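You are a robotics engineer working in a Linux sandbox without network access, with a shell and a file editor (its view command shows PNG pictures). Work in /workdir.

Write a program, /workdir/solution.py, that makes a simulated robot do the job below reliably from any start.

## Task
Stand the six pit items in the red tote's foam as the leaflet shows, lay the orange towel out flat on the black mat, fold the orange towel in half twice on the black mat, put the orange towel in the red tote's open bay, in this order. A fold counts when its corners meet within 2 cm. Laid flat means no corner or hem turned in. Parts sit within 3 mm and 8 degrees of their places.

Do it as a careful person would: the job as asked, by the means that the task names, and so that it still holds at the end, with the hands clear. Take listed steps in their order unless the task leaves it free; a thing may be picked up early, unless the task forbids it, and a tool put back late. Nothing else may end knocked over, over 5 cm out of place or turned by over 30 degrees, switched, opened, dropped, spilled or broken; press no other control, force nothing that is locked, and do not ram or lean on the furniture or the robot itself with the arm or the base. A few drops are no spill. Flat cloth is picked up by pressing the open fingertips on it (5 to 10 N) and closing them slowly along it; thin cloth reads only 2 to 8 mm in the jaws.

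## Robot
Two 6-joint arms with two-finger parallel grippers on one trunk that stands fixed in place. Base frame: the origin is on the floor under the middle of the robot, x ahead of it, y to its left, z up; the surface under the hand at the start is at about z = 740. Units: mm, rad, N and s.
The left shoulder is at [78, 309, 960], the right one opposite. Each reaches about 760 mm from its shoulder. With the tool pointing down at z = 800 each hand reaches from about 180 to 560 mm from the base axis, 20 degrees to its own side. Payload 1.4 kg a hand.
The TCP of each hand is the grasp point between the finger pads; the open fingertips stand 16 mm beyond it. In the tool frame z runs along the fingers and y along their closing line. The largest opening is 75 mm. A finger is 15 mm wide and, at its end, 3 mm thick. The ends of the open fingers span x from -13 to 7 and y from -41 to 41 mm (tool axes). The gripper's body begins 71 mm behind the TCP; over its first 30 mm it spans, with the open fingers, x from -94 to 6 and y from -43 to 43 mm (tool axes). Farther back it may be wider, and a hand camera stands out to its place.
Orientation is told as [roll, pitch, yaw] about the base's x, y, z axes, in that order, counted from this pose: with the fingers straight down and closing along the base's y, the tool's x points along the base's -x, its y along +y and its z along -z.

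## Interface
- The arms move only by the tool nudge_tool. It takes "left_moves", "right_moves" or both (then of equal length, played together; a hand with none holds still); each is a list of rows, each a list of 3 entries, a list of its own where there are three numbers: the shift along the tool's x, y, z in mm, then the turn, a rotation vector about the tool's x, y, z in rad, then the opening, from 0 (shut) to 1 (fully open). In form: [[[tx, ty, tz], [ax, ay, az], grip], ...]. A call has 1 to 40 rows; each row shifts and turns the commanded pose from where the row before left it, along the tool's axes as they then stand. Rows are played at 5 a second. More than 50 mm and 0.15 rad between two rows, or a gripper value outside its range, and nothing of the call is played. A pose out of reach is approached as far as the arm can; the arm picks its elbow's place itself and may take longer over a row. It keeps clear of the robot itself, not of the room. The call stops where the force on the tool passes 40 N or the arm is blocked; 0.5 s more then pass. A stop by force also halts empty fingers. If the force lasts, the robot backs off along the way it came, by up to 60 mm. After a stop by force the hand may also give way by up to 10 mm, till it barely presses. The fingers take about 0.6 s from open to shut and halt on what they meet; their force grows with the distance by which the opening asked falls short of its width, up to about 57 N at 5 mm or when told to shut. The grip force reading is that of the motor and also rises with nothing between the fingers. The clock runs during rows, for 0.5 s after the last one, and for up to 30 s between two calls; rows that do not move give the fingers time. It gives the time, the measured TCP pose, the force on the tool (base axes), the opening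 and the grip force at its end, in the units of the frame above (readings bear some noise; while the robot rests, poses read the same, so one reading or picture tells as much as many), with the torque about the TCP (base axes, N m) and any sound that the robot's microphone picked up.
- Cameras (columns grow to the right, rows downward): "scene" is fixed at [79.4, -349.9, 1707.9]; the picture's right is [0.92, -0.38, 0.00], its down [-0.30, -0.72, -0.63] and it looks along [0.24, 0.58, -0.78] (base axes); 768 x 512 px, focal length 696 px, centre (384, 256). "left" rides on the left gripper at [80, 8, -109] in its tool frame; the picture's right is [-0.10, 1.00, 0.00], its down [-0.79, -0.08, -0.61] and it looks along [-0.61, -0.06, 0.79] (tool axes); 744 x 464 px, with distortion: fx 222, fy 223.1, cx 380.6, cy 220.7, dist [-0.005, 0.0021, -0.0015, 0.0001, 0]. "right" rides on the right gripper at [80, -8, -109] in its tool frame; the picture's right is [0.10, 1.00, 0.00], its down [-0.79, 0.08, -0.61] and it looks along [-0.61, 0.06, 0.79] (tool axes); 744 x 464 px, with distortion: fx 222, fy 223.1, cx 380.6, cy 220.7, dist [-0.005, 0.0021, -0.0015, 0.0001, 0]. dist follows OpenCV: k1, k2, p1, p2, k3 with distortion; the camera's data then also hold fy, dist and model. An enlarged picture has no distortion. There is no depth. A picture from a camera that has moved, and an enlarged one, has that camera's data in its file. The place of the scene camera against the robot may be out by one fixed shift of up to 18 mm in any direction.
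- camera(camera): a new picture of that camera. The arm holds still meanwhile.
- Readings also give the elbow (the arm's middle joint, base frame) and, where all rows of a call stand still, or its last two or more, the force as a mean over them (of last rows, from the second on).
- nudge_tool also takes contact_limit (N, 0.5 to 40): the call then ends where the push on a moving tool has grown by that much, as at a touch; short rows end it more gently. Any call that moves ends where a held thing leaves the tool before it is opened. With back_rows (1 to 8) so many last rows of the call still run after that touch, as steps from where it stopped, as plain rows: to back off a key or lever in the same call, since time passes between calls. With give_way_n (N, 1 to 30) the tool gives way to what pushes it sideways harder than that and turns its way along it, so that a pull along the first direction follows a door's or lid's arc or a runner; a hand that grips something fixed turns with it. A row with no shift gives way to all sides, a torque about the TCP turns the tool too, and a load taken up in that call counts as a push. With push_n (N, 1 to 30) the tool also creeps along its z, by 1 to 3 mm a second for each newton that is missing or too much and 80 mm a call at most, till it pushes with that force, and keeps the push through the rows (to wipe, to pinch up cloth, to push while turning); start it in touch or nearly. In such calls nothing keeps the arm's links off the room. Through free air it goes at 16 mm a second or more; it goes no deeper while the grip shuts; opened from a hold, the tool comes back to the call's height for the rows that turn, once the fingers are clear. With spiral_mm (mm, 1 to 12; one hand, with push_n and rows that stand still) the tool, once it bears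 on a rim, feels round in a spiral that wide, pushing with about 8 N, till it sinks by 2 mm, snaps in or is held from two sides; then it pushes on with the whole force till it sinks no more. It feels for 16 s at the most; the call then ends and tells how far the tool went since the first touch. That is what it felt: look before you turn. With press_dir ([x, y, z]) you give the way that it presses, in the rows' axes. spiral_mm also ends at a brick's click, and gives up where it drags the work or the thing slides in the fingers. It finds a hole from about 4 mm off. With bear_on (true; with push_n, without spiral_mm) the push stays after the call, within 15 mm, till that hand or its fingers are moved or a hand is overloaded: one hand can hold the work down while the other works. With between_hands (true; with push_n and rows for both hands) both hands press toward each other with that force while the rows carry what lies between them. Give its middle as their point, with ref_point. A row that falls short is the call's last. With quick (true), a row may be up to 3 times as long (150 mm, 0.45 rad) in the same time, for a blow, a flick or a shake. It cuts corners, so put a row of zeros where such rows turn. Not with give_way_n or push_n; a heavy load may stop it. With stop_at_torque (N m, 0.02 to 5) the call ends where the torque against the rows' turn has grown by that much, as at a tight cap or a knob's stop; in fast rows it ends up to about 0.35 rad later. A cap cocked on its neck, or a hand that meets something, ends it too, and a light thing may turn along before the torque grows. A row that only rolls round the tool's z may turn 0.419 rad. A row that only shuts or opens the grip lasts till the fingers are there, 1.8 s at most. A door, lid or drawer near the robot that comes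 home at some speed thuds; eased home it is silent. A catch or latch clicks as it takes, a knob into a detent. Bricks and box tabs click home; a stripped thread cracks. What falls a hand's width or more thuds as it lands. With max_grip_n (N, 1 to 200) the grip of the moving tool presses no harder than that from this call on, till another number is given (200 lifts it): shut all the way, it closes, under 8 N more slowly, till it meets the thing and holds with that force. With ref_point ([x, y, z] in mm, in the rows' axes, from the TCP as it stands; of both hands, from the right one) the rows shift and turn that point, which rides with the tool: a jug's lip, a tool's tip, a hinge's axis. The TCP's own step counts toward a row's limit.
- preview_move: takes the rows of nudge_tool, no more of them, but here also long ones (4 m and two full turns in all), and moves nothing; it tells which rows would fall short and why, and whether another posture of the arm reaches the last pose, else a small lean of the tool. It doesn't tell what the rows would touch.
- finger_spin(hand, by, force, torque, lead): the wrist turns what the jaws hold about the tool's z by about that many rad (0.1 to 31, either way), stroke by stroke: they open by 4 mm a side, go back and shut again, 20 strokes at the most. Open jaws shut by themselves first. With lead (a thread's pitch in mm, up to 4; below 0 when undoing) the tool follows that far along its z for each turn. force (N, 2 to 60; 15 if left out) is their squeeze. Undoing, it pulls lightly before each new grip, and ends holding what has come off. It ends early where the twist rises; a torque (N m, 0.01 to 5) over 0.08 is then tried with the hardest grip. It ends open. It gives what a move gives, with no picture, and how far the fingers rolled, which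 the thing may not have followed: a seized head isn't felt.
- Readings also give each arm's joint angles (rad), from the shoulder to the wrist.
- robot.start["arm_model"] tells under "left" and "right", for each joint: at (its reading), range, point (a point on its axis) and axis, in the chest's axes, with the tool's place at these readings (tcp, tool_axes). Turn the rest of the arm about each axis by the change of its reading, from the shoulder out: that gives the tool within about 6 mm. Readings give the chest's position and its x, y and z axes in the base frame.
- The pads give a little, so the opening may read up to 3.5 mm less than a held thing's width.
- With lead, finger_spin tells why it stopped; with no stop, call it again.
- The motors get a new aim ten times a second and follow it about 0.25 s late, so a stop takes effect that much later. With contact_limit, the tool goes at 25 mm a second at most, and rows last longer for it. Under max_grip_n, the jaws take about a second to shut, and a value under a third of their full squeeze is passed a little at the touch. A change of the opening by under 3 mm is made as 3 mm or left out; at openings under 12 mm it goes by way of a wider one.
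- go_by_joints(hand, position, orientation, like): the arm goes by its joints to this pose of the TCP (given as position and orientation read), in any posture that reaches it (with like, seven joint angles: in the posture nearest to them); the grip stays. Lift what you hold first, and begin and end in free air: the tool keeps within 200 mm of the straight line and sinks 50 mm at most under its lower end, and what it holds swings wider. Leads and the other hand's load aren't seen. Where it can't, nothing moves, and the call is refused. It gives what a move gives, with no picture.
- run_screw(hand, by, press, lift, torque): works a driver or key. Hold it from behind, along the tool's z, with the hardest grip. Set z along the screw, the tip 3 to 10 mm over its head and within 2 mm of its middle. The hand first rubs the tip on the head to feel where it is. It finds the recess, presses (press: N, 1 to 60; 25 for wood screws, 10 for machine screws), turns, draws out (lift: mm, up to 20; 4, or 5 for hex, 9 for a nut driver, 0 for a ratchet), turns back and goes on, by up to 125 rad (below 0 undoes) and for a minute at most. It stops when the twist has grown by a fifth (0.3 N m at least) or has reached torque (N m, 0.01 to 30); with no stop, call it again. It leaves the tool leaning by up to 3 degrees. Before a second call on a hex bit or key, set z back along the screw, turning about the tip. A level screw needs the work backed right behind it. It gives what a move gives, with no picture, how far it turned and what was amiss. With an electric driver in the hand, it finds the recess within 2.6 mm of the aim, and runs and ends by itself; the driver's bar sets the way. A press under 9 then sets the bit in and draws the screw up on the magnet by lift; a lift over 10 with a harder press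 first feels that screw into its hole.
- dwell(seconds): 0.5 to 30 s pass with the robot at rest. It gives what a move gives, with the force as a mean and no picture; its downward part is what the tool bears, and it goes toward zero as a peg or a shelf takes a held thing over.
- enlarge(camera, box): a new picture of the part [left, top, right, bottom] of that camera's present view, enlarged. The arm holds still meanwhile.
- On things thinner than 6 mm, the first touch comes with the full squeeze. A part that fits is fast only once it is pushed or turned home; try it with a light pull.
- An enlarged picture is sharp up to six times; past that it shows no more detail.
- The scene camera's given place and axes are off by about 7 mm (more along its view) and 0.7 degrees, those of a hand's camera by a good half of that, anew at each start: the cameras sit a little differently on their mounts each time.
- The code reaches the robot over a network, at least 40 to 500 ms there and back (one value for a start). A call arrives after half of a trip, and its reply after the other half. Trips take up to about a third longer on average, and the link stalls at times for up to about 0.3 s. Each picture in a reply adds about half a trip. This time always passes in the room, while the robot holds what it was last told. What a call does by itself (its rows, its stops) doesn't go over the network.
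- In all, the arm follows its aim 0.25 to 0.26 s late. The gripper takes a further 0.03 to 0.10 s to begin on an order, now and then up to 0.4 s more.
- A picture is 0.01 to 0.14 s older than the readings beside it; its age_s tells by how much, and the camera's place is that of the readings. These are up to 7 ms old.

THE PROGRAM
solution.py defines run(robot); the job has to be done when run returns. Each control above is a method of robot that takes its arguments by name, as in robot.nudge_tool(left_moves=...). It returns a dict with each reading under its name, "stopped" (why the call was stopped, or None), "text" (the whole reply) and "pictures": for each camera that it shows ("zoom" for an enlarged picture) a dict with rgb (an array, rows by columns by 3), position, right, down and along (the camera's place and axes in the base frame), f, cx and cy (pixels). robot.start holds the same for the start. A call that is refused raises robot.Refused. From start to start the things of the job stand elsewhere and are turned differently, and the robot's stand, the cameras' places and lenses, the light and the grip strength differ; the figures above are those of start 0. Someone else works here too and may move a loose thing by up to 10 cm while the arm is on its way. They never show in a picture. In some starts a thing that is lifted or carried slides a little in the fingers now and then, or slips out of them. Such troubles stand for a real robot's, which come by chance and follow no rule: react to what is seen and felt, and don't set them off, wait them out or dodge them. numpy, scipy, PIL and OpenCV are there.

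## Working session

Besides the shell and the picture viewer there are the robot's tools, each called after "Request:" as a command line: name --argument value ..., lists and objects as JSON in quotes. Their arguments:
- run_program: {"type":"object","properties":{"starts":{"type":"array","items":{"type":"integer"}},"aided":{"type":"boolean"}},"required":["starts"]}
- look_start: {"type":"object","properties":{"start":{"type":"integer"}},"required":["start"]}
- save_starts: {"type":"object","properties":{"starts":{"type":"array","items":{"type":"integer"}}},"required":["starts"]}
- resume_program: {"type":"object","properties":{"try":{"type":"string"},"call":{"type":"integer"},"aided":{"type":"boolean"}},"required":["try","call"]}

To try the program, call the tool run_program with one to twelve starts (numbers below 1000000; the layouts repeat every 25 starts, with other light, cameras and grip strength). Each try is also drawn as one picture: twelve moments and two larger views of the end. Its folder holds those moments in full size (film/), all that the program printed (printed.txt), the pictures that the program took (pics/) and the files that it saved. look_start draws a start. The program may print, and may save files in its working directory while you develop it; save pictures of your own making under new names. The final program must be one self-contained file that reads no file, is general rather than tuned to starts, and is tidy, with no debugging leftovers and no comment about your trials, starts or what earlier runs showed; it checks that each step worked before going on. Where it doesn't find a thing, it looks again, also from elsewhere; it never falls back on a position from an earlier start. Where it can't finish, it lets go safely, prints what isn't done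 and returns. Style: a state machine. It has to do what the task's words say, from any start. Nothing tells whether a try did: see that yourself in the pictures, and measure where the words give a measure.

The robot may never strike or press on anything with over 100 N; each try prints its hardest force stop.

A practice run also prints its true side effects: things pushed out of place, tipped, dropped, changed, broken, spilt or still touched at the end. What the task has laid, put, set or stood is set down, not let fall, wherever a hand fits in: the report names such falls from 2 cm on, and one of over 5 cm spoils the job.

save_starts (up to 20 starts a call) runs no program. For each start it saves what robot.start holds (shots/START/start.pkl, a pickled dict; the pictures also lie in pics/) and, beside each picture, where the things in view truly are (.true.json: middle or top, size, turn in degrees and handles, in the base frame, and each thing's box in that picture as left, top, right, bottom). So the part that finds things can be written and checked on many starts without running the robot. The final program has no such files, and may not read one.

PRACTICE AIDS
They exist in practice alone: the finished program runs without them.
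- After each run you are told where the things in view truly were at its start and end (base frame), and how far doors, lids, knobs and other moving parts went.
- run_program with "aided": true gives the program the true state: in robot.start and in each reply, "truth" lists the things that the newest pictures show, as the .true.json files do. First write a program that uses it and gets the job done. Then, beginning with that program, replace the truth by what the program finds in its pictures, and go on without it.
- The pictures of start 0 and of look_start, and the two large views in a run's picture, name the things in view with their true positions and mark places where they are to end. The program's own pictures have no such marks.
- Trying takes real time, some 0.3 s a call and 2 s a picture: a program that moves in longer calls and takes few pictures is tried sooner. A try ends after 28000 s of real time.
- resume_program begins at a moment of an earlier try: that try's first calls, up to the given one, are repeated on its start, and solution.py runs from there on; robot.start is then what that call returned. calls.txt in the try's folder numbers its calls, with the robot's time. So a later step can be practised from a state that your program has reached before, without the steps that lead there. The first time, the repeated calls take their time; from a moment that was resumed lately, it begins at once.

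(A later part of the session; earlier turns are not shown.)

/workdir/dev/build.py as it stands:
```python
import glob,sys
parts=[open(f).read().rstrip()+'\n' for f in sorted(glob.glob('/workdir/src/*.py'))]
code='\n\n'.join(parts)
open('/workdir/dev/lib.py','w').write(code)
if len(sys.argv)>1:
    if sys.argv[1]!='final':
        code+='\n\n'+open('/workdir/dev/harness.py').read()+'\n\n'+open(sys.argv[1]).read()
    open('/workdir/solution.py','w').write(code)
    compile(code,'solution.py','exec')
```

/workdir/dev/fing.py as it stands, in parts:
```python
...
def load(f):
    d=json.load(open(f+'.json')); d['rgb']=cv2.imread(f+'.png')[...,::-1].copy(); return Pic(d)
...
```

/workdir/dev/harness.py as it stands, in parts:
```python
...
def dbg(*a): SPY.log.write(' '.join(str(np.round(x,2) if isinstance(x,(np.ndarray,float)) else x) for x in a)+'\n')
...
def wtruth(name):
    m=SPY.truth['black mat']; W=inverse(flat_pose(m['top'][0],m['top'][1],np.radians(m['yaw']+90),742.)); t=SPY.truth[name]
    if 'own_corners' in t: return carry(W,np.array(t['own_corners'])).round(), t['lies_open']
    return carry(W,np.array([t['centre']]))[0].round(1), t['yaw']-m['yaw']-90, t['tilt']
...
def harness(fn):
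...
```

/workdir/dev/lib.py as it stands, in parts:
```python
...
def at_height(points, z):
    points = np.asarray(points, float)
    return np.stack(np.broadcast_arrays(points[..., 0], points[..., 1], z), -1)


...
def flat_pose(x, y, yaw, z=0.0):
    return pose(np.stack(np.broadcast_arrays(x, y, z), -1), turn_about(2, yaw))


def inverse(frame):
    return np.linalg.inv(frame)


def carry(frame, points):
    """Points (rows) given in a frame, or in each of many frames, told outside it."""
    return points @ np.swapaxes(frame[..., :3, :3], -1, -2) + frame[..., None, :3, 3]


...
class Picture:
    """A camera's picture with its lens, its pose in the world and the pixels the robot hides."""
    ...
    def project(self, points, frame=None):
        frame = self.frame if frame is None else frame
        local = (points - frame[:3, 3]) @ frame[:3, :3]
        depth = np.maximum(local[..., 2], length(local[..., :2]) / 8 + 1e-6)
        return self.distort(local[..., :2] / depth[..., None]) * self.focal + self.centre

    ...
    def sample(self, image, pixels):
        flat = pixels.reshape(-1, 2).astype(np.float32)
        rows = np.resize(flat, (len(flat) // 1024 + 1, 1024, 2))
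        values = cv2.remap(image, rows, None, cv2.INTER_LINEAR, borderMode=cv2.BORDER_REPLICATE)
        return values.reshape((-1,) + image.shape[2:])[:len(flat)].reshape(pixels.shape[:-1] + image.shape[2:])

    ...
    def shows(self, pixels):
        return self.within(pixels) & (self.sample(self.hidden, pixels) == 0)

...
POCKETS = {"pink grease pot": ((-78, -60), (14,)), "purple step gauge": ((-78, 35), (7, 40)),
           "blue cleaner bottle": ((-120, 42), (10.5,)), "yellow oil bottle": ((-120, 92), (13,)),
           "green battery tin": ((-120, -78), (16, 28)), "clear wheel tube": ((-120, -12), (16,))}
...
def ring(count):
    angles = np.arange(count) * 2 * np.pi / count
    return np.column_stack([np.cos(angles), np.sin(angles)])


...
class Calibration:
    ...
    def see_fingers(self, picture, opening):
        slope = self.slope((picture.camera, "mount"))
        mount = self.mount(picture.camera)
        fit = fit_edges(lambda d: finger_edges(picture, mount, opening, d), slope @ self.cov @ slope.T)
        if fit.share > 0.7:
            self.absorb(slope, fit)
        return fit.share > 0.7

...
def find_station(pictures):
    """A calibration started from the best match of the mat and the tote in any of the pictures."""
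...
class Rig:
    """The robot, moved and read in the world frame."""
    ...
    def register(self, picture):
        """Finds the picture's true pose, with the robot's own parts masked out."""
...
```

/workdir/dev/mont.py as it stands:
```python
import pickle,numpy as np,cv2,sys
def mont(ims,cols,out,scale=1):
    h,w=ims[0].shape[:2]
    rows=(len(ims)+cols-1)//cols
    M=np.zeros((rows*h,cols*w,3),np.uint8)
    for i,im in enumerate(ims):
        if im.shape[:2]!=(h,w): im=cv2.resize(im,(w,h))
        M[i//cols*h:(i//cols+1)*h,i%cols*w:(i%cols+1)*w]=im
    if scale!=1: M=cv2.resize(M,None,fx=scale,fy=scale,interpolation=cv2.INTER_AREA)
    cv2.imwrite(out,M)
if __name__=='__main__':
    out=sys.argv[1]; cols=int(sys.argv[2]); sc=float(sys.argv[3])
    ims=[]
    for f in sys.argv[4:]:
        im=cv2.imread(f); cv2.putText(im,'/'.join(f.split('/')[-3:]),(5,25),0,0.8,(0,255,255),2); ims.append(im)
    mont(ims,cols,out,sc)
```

View /workdir/pics/m1.jpg

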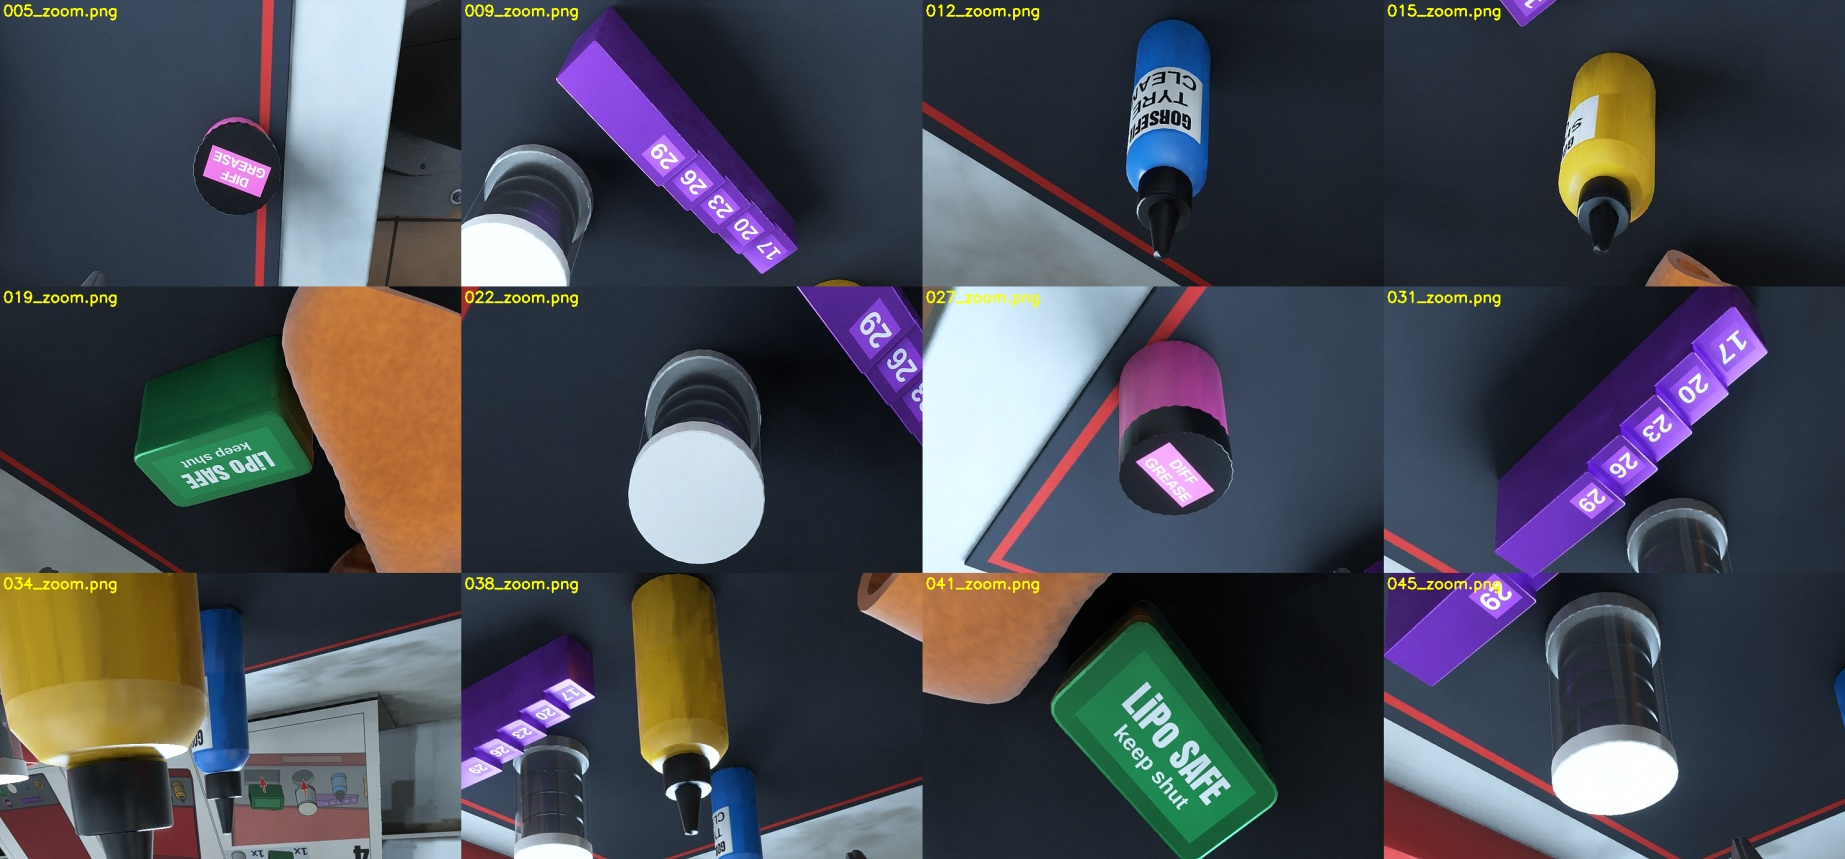

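View /workdir/pics/m2.jpg

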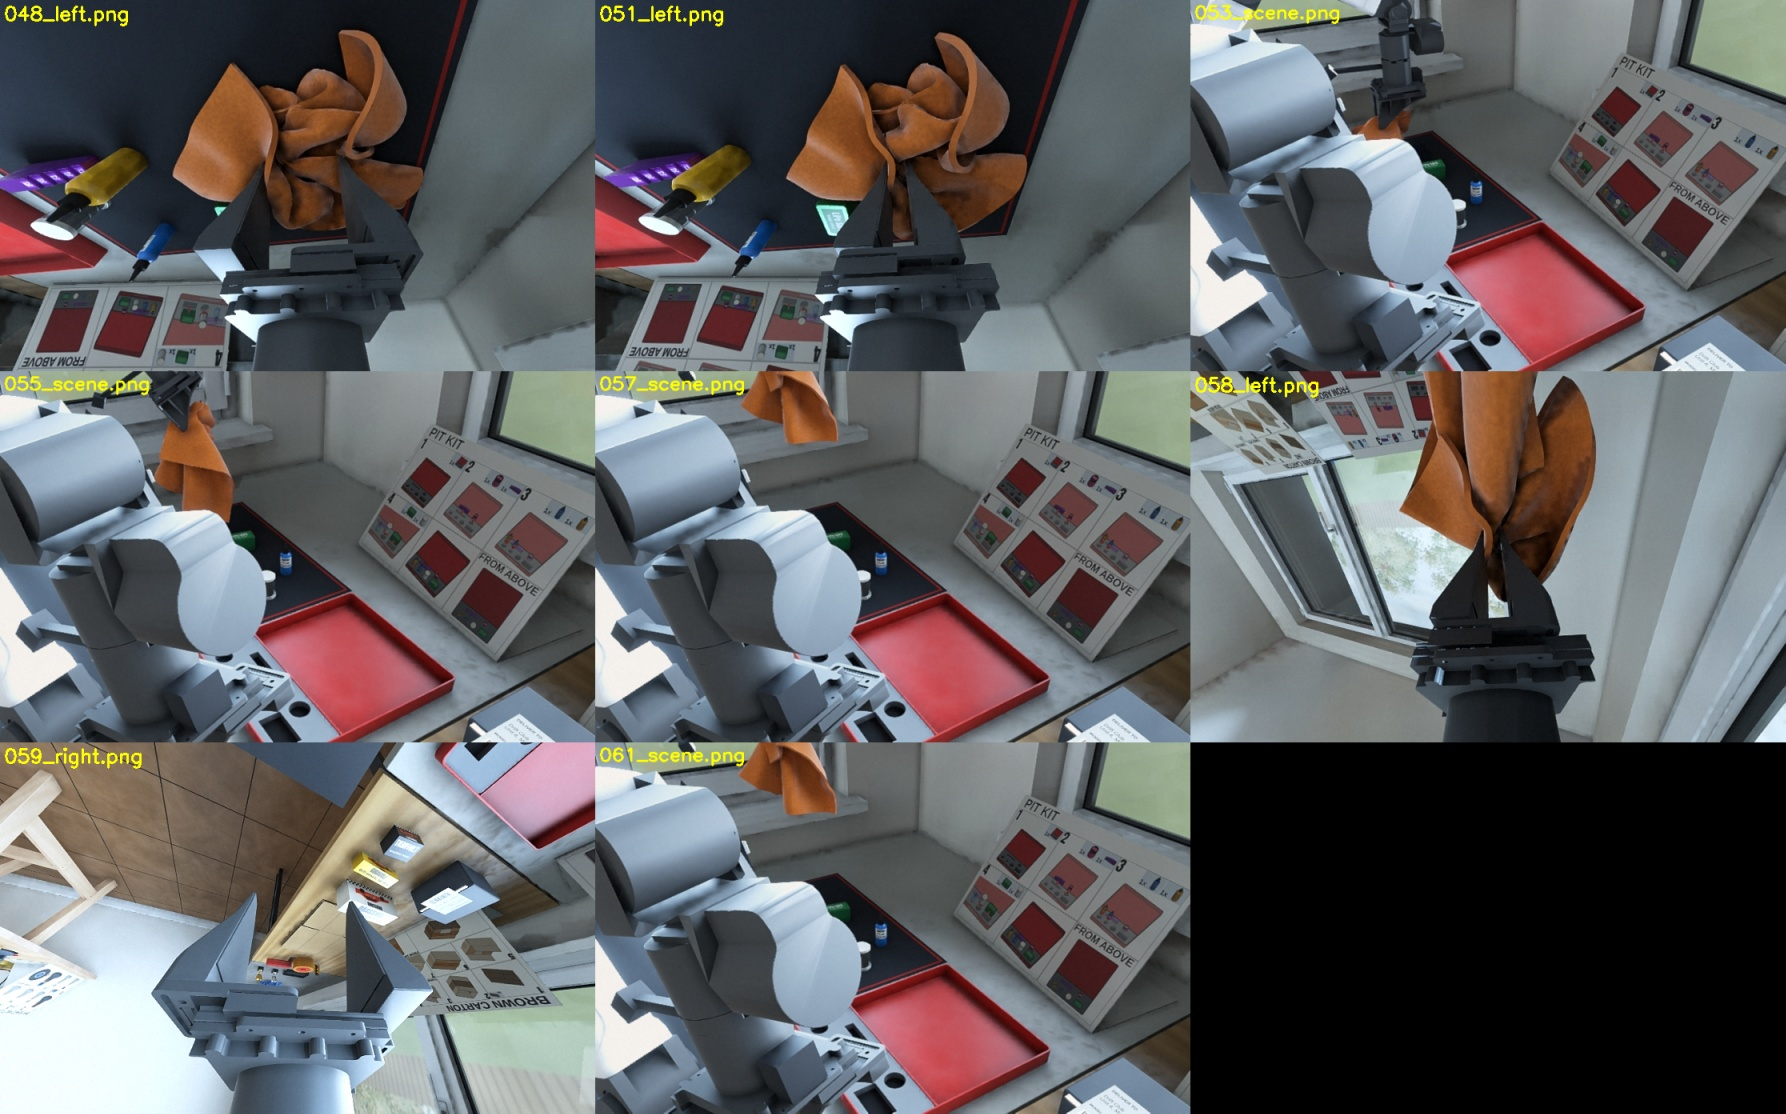

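```bash
cd /workdir
cat > dev/off.py <<'E'
import pickle,json,glob,time,sys
from lib import *
from mont import mont
np.set_printoptions(suppress=True,linewidth=200)
def wt(T,name):
    m=T['black mat']; W=inverse(flat_pose(m['top'][0],m['top'][1],np.radians(m['yaw']+90),742.)); t=T[name]
    if 'own_corners' in t: return carry(W,np.array(t['own_corners']))
    c=carry(W,np.array([t['centre']]))[0]; return flat_pose(c[0],c[1],np.radians(t['yaw']-m['yaw']-90),t['foot_top_z'][0]-742)
class FakeRobot:
    Refused=ValueError
    def __init__(s,d): s.start=d
def start(s):
    import os
    fn=f'/tmp/st{s}.pkl'
    d=pickle.load(open(f'/workdir/shots/{s}/start.pkl','rb')); T={}
    for f in glob.glob(f'/workdir/shots/{s}/pics/*.true.json'):
        for t in json.load(open(f))['things']: T[t['name']]=t
    rig=Rig(FakeRobot(d)); pics=[Picture(d['pictures'][c],c) for c in('scene','left','right')]
    if os.path.exists(fn):
        rig.calibration,X=pickle.load(open(fn,'rb'))
        for p,x in zip(pics,X): p.frame,p.hidden,p.locked=x
        return rig,pics,T
    rig.calibration=find_station(pics)
    for p in pics:
        if p.camera!='scene': rig.calibration.see_fingers(p,75.)
        rig.register(p)
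    pickle.dump((rig.calibration,[(p.frame,p.hidden,p.locked) for p in pics]),open(fn,'wb'))
    return rig,pics,T
def loadpic(f):
    d=pickle.load(open(f,'rb'))
    p=Picture(dict(rgb=cv2.imdecode(d['rgb'],1),f=d['focal'][0],fy=d['focal'][1],cx=d['centre'][0]+.5,cy=d['centre'][1]+.5,dist=d['dist'],right=[1,0,0],down=[0,1,0],along=[0,0,1],position=[0,0,0]),d['camera'])
    p.frame=d['frame']; p.hidden=cv2.imdecode(d['hidden'],0); p.locked=d['locked']; p.d=d
    return p
def bgr(p): return np.ascontiguousarray(p.rgb[...,::-1].astype(np.uint8))
E
cat > dev/t_col.py <<'E'
from off import *
S={}
for s in range(32):
    rig,pics,T=start(s)
    for p in pics:
        hsv=cv2.cvtColor(p.rgb/255,cv2.COLOR_RGB2HSV)
        pts={n:carry(wt(T,n),np.array([[0,0,3.],[0,0,8],[0,0,12]])) for n in POCKETS}
        pts['towel']=wt(T,'orange towel').mean(0)+at_height(ring(8)*25,10.)
        pts['foam']=carry(rig.calibration.tote,np.array([[-78,-20,24.],[-78,100,24],[-78,-100,24]]))
        pts['bay']=carry(rig.calibration.tote,np.array([[40,-60,2.],[40,60,2],[0,0,2]]))
        pts['mat']=np.array([[140,200,0.],[-140,200,0],[140,0,0]])
        pts['wood']=np.array([[20,-590,0.],[-170,-600,0],[220,-700,0]])
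        for n,P in pts.items():
            u=p.project(P); ok=p.shows(u)
            if ok.all(): S.setdefault(n,[]).append(np.median(p.sample(hsv,u.round()),0))
for n,v in S.items():
    v=np.array(v); print(f'{n:22}',len(v),*[np.percentile(v[:,k],[3,10,50,90,97]).round(2 if k else 0) for k in range(3)])
E
python3 dev/build.py; python3 dev/t_col.py
```

```text
pink grease pot        82 [227. 255. 308. 327. 329.] [0.11 0.27 0.57 0.68 0.77] [0.1  0.13 0.3  0.77 0.99]
purple step gauge      88 [244. 259. 267. 276. 290.] [0.06 0.21 0.66 0.78 0.83] [0.23 0.26 0.59 1.   1.  ]
blue cleaner bottle    76 [191. 207. 214. 218. 220.] [0.21 0.3  0.77 0.92 0.96] [0.16 0.28 0.44 0.95 0.99]
yellow oil bottle      82 [ 32.  36.  45.  87. 204.] [0.08 0.14 0.75 0.85 0.87] [0.21 0.27 0.44 0.8  0.95]
green battery tin      74 [144. 148. 158. 174. 180.] [0.12 0.25 0.57 0.76 0.8 ] [0.18 0.23 0.78 1.   1.  ]
clear wheel tube       83 [  0.  55. 208. 236. 246.] [0.   0.03 0.24 0.35 0.41] [0.11 0.13 0.23 0.86 1.  ]
towel                  68 [20. 22. 25. 30. 31.] [0.47 0.54 0.64 0.71 0.74] [0.36 0.44 0.72 0.86 0.91]
foam                   68 [180. 200. 207. 210. 211.] [0.06 0.15 0.22 0.29 0.3 ] [0.82 0.86 0.95 1.   1.  ]
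bay                    63 [  1. 341. 355. 358. 359.] [0.31 0.37 0.55 0.66 0.69] [0.79 0.82 0.89 0.98 1.  ]
mat                    26 [207. 210. 214. 225. 240.] [0.14 0.22 0.35 0.44 0.46] [0.05 0.08 0.16 0.33 0.35]
wood                   27 [40. 44. 52. 70. 98.] [0.14 0.17 0.27 0.31 0.33] [0.51 0.63 0.73 0.77 0.8 ]
```

```bash
cd /workdir && wc -l src/*.py dev/*.py && cat src/00_head.py src/10_arm.py
```

```text
    18 src/00_head.py
   166 src/10_arm.py
   177 src/20_picture.py
   267 src/25_station.py
   278 src/30_rig.py
    26 dev/base.py
     9 dev/build.py
    24 dev/bundle0.py
    22 dev/e1.py
    38 dev/errm.py
    28 dev/fing.py
    10 dev/geo0.py
    50 dev/harness.py
    25 dev/kin0.py
   914 dev/lib.py
    16 dev/mont.py
    34 dev/off.py
    30 dev/room.py
    14 dev/summ.py
    17 dev/t_col.py
    23 dev/t_find.py
   104 dev/trk0.py
  2290 total
"""Packs the pit kit: six items into the tote's foam, then the towel, flattened and folded twice.

Lengths are in mm, angles in rad. The world frame lies on the middle of the mat's top: x across the
mat toward the leaflet, y along it away from the tote, z up. The readings of the arms are off by
degrees, so every picture is matched against the mat's red line, the tote and the fingers, and a
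Kalman filter learns from this where the hands and cameras truly are.
"""
import itertools
from dataclasses import dataclass

import cv2
import numpy as np
from scipy.ndimage import gaussian_filter1d, maximum_filter1d
from scipy.spatial.transform import Rotation


class StepFailed(Exception):
    """A step did not work; the state machine decides whether to try it again."""
# ---------------------------------------------------------------- poses and the arms' geometry

HANDS = ("left", "right")
SIDE = {"left": 1, "right": -1}
OTHER = {"left": "right", "right": "left"}
FULL_OPENING = 75.0
FINGERTIP = 16.0
UP = np.array([0.0, 0.0, 1.0])
TOOL_DOWN = np.diag([-1.0, 1.0, -1.0])
UPPER_ARM, FOREARM, WRIST_LINK = 264.0, np.array([-60.0, 0.0, 245.0]), 74.0
WRIST_TO_TCP = np.array([44.0, 0.0, 166.3])
ELBOW_STRAIGHT = np.arctan2(60, 245)
JOINT_LOW = np.array([-2.583, -1.536, ELBOW_STRAIGHT + 0.2, -1.536, 0.3, -2.059])
JOINT_HIGH = np.array([3.019, 2.059, 2.8, 1.536, 2.84, 2.059])


def turn_about(axis, angle):
    """Rotation matrices about one coordinate axis; the angle may be an array."""
    angle = np.asarray(angle, float)
    i, j = (axis + 1) % 3, (axis + 2) % 3
    turn = np.zeros(angle.shape + (3, 3))
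    turn[..., axis, axis] = 1
    turn[..., i, i] = turn[..., j, j] = np.cos(angle)
    turn[..., j, i] = np.sin(angle)
    turn[..., i, j] = -np.sin(angle)
    return turn


def from_rotvec(vector):
    return Rotation.from_rotvec(vector).as_matrix()


def to_rotvec(matrix):
    return Rotation.from_matrix(matrix).as_rotvec()


def wrap(angle):
    return (angle + np.pi) % (2 * np.pi) - np.pi


def length(vectors):
    return np.linalg.norm(vectors, axis=-1)


def unit(vectors):
    return vectors / (np.linalg.norm(vectors, axis=-1, keepdims=True) + 1e-9)


def heading(vector):
    return np.arctan2(vector[..., 1], vector[..., 0])


def at_height(points, z):
    points = np.asarray(points, float)
    return np.stack(np.broadcast_arrays(points[..., 0], points[..., 1], z), -1)


def pose(place, turn=np.eye(3)):
    """4x4 poses from places and rotation matrices, broadcast against each other."""
    place = np.asarray(place, float)
    out = np.zeros(np.broadcast_shapes(place.shape[:-1], turn.shape[:-2]) + (4, 4))
    out[..., :3, :3], out[..., :3, 3], out[..., 3, 3] = turn, place, 1
    return out


def flat_pose(x, y, yaw, z=0.0):
    return pose(np.stack(np.broadcast_arrays(x, y, z), -1), turn_about(2, yaw))


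def inverse(frame):
    return np.linalg.inv(frame)


def carry(frame, points):
    """Points (rows) given in a frame, or in each of many frames, told outside it."""
    return points @ np.swapaxes(frame[..., :3, :3], -1, -2) + frame[..., None, :3, 3]


def shifted(frame, by):
    return pose(frame[..., :3, 3] + by, frame[..., :3, :3])


def twisted(frame, twist):
    """The frame turned about its own origin by twist[:3] and shifted by twist[3:6]."""
    return pose(frame[:3, 3] + twist[3:6], from_rotvec(twist[:3]) @ frame[:3, :3])


def twist_between(a, b):
    return np.r_[to_rotvec(b[:3, :3] @ a[:3, :3].T), b[:3, 3] - a[:3, 3]]


def tool_turn(azimuth, lean, roll=0.0):
    """Fingers down with the camera behind them, leaning out toward the azimuth, then rolled."""
    return turn_about(2, azimuth) @ turn_about(1, -np.asarray(lean)) @ TOOL_DOWN @ turn_about(2, roll)


def arm_root(hand):
    return np.array([60.0, 300.0 * SIDE[hand], 960.0])


def link_frames(hand, q):
    """Base-frame poses of the six links and the tool; q may hold many postures."""
    s = SIDE[hand]
    q = np.moveaxis(q, -1, 0)
    steps = [pose(arm_root(hand), turn_about(2, -s * q[0])),
             pose([20, 0, 0], turn_about(1, q[1])),
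             pose([0, 0, UPPER_ARM], turn_about(1, q[2])),
             pose(FOREARM, turn_about(1, q[3])),
             pose([0, 0, WRIST_LINK], turn_about(0, s * (np.pi / 2 - q[4]))),
             pose([0, 0, 0], turn_about(2, -s * q[5])),
             pose(WRIST_TO_TCP)]
    return list(itertools.accumulate(steps, np.matmul))


def solve_joints(hand, tool):
    """Joint angles for base-frame tool poses, and how far they stay from the joints' ends."""
    s = SIDE[hand]
    wrist = tool[..., :3, 3] - tool[..., :3, :3] @ WRIST_TO_TCP - arm_root(hand)
    azimuth = heading(wrist)
    turn = turn_about(2, -azimuth) @ tool[..., :3, :3]
    pitch = np.arctan2(turn[..., 0, 2], turn[..., 2, 2])
    out = length(wrist[..., :2]) - 20 - WRIST_LINK * np.sin(pitch)
    up = wrist[..., 2] - WRIST_LINK * np.cos(pitch)
    fore = length(FOREARM)
    cosine = (out ** 2 + up ** 2 - UPPER_ARM ** 2 - fore ** 2) / (2 * UPPER_ARM * fore)
    bend = np.arccos(np.clip(cosine, -1, 1))
    shoulder = np.arctan2(out, up) - np.arctan2(fore * np.sin(bend), UPPER_ARM + fore * np.cos(bend))
    elbow = bend + ELBOW_STRAIGHT
    q = np.stack([-s * azimuth, shoulder, elbow, wrap(pitch - shoulder - elbow),
                  np.pi / 2 + s * np.arcsin(np.clip(turn[..., 1, 2], -1, 1)),
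                  -s * np.arctan2(turn[..., 1, 0], turn[..., 1, 1])], -1)
    return q, np.minimum(q - JOINT_LOW, JOINT_HIGH - q).min(-1) - np.maximum(cosine - 1, 0)


def camera_mount(hand):
    s = SIDE[hand]
    return pose([80.1, 7.8 * s, -109.4], turn_about(2, np.pi / 2 + 0.0974 * s) @ turn_about(0, -0.6589))


# Sections of a finger: tool z, x of its front, x of its back, thickness.
FINGER_SECTIONS = [(16, 3.5, -6.3, 1.5), (11, 6.5, -11, 2), (0, 6.5, -21, 4), (-15, 6.5, -35, 6.6),
                   (-30, 6.5, -49, 13), (-46, 6.5, -62, 20), (-66, 6.5, -72, 24)]
BODY_CORNERS = np.array(list(itertools.product((6, -44, -94), (-45, 0, 45), (-68, -101))), float)
HAND_BALLS = np.array([(-44, 0, -125, 36), (-44, 0, -170, 40), (88, 0, -120, 20), (50, 0, -140, 12),
                       (15, 0, -140, 12)], float)


def finger_points(opening, side):
    return np.array([(x, side * (opening / 2 + y), z) for z, front, back, thick in FINGER_SECTIONS
                     for x in (front, (front + back) / 2, back) for y in (0, thick)])


def hand_balls(opening):
    """Points and radii, in the tool frame, that stand for the gripper and its camera."""
    points = np.vstack([finger_points(opening, 1), finger_points(opening, -1), BODY_CORNERS])
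    return np.vstack([points, HAND_BALLS[:, :3]]), np.r_[np.zeros(len(points)), HAND_BALLS[:, 3]]


def arm_balls(hand, q):
    """Base-frame points and radii that stand for the arm from its shoulder to its wrist."""
    frames = link_frames(hand, q)
    share = np.linspace(0, 1, 6)[:, None]
    points = np.concatenate([carry(frames[1], share * [0, 0, UPPER_ARM]),
                             carry(frames[2], share * [0, 0, FOREARM[2]] + [FOREARM[0], 0, 0]),
                             carry(frames[3], np.array([(-45.0, 0, 30), (-60.0, 0, WRIST_LINK)]))], -2)
    return points, np.full(points.shape[-2], 45.0)
```

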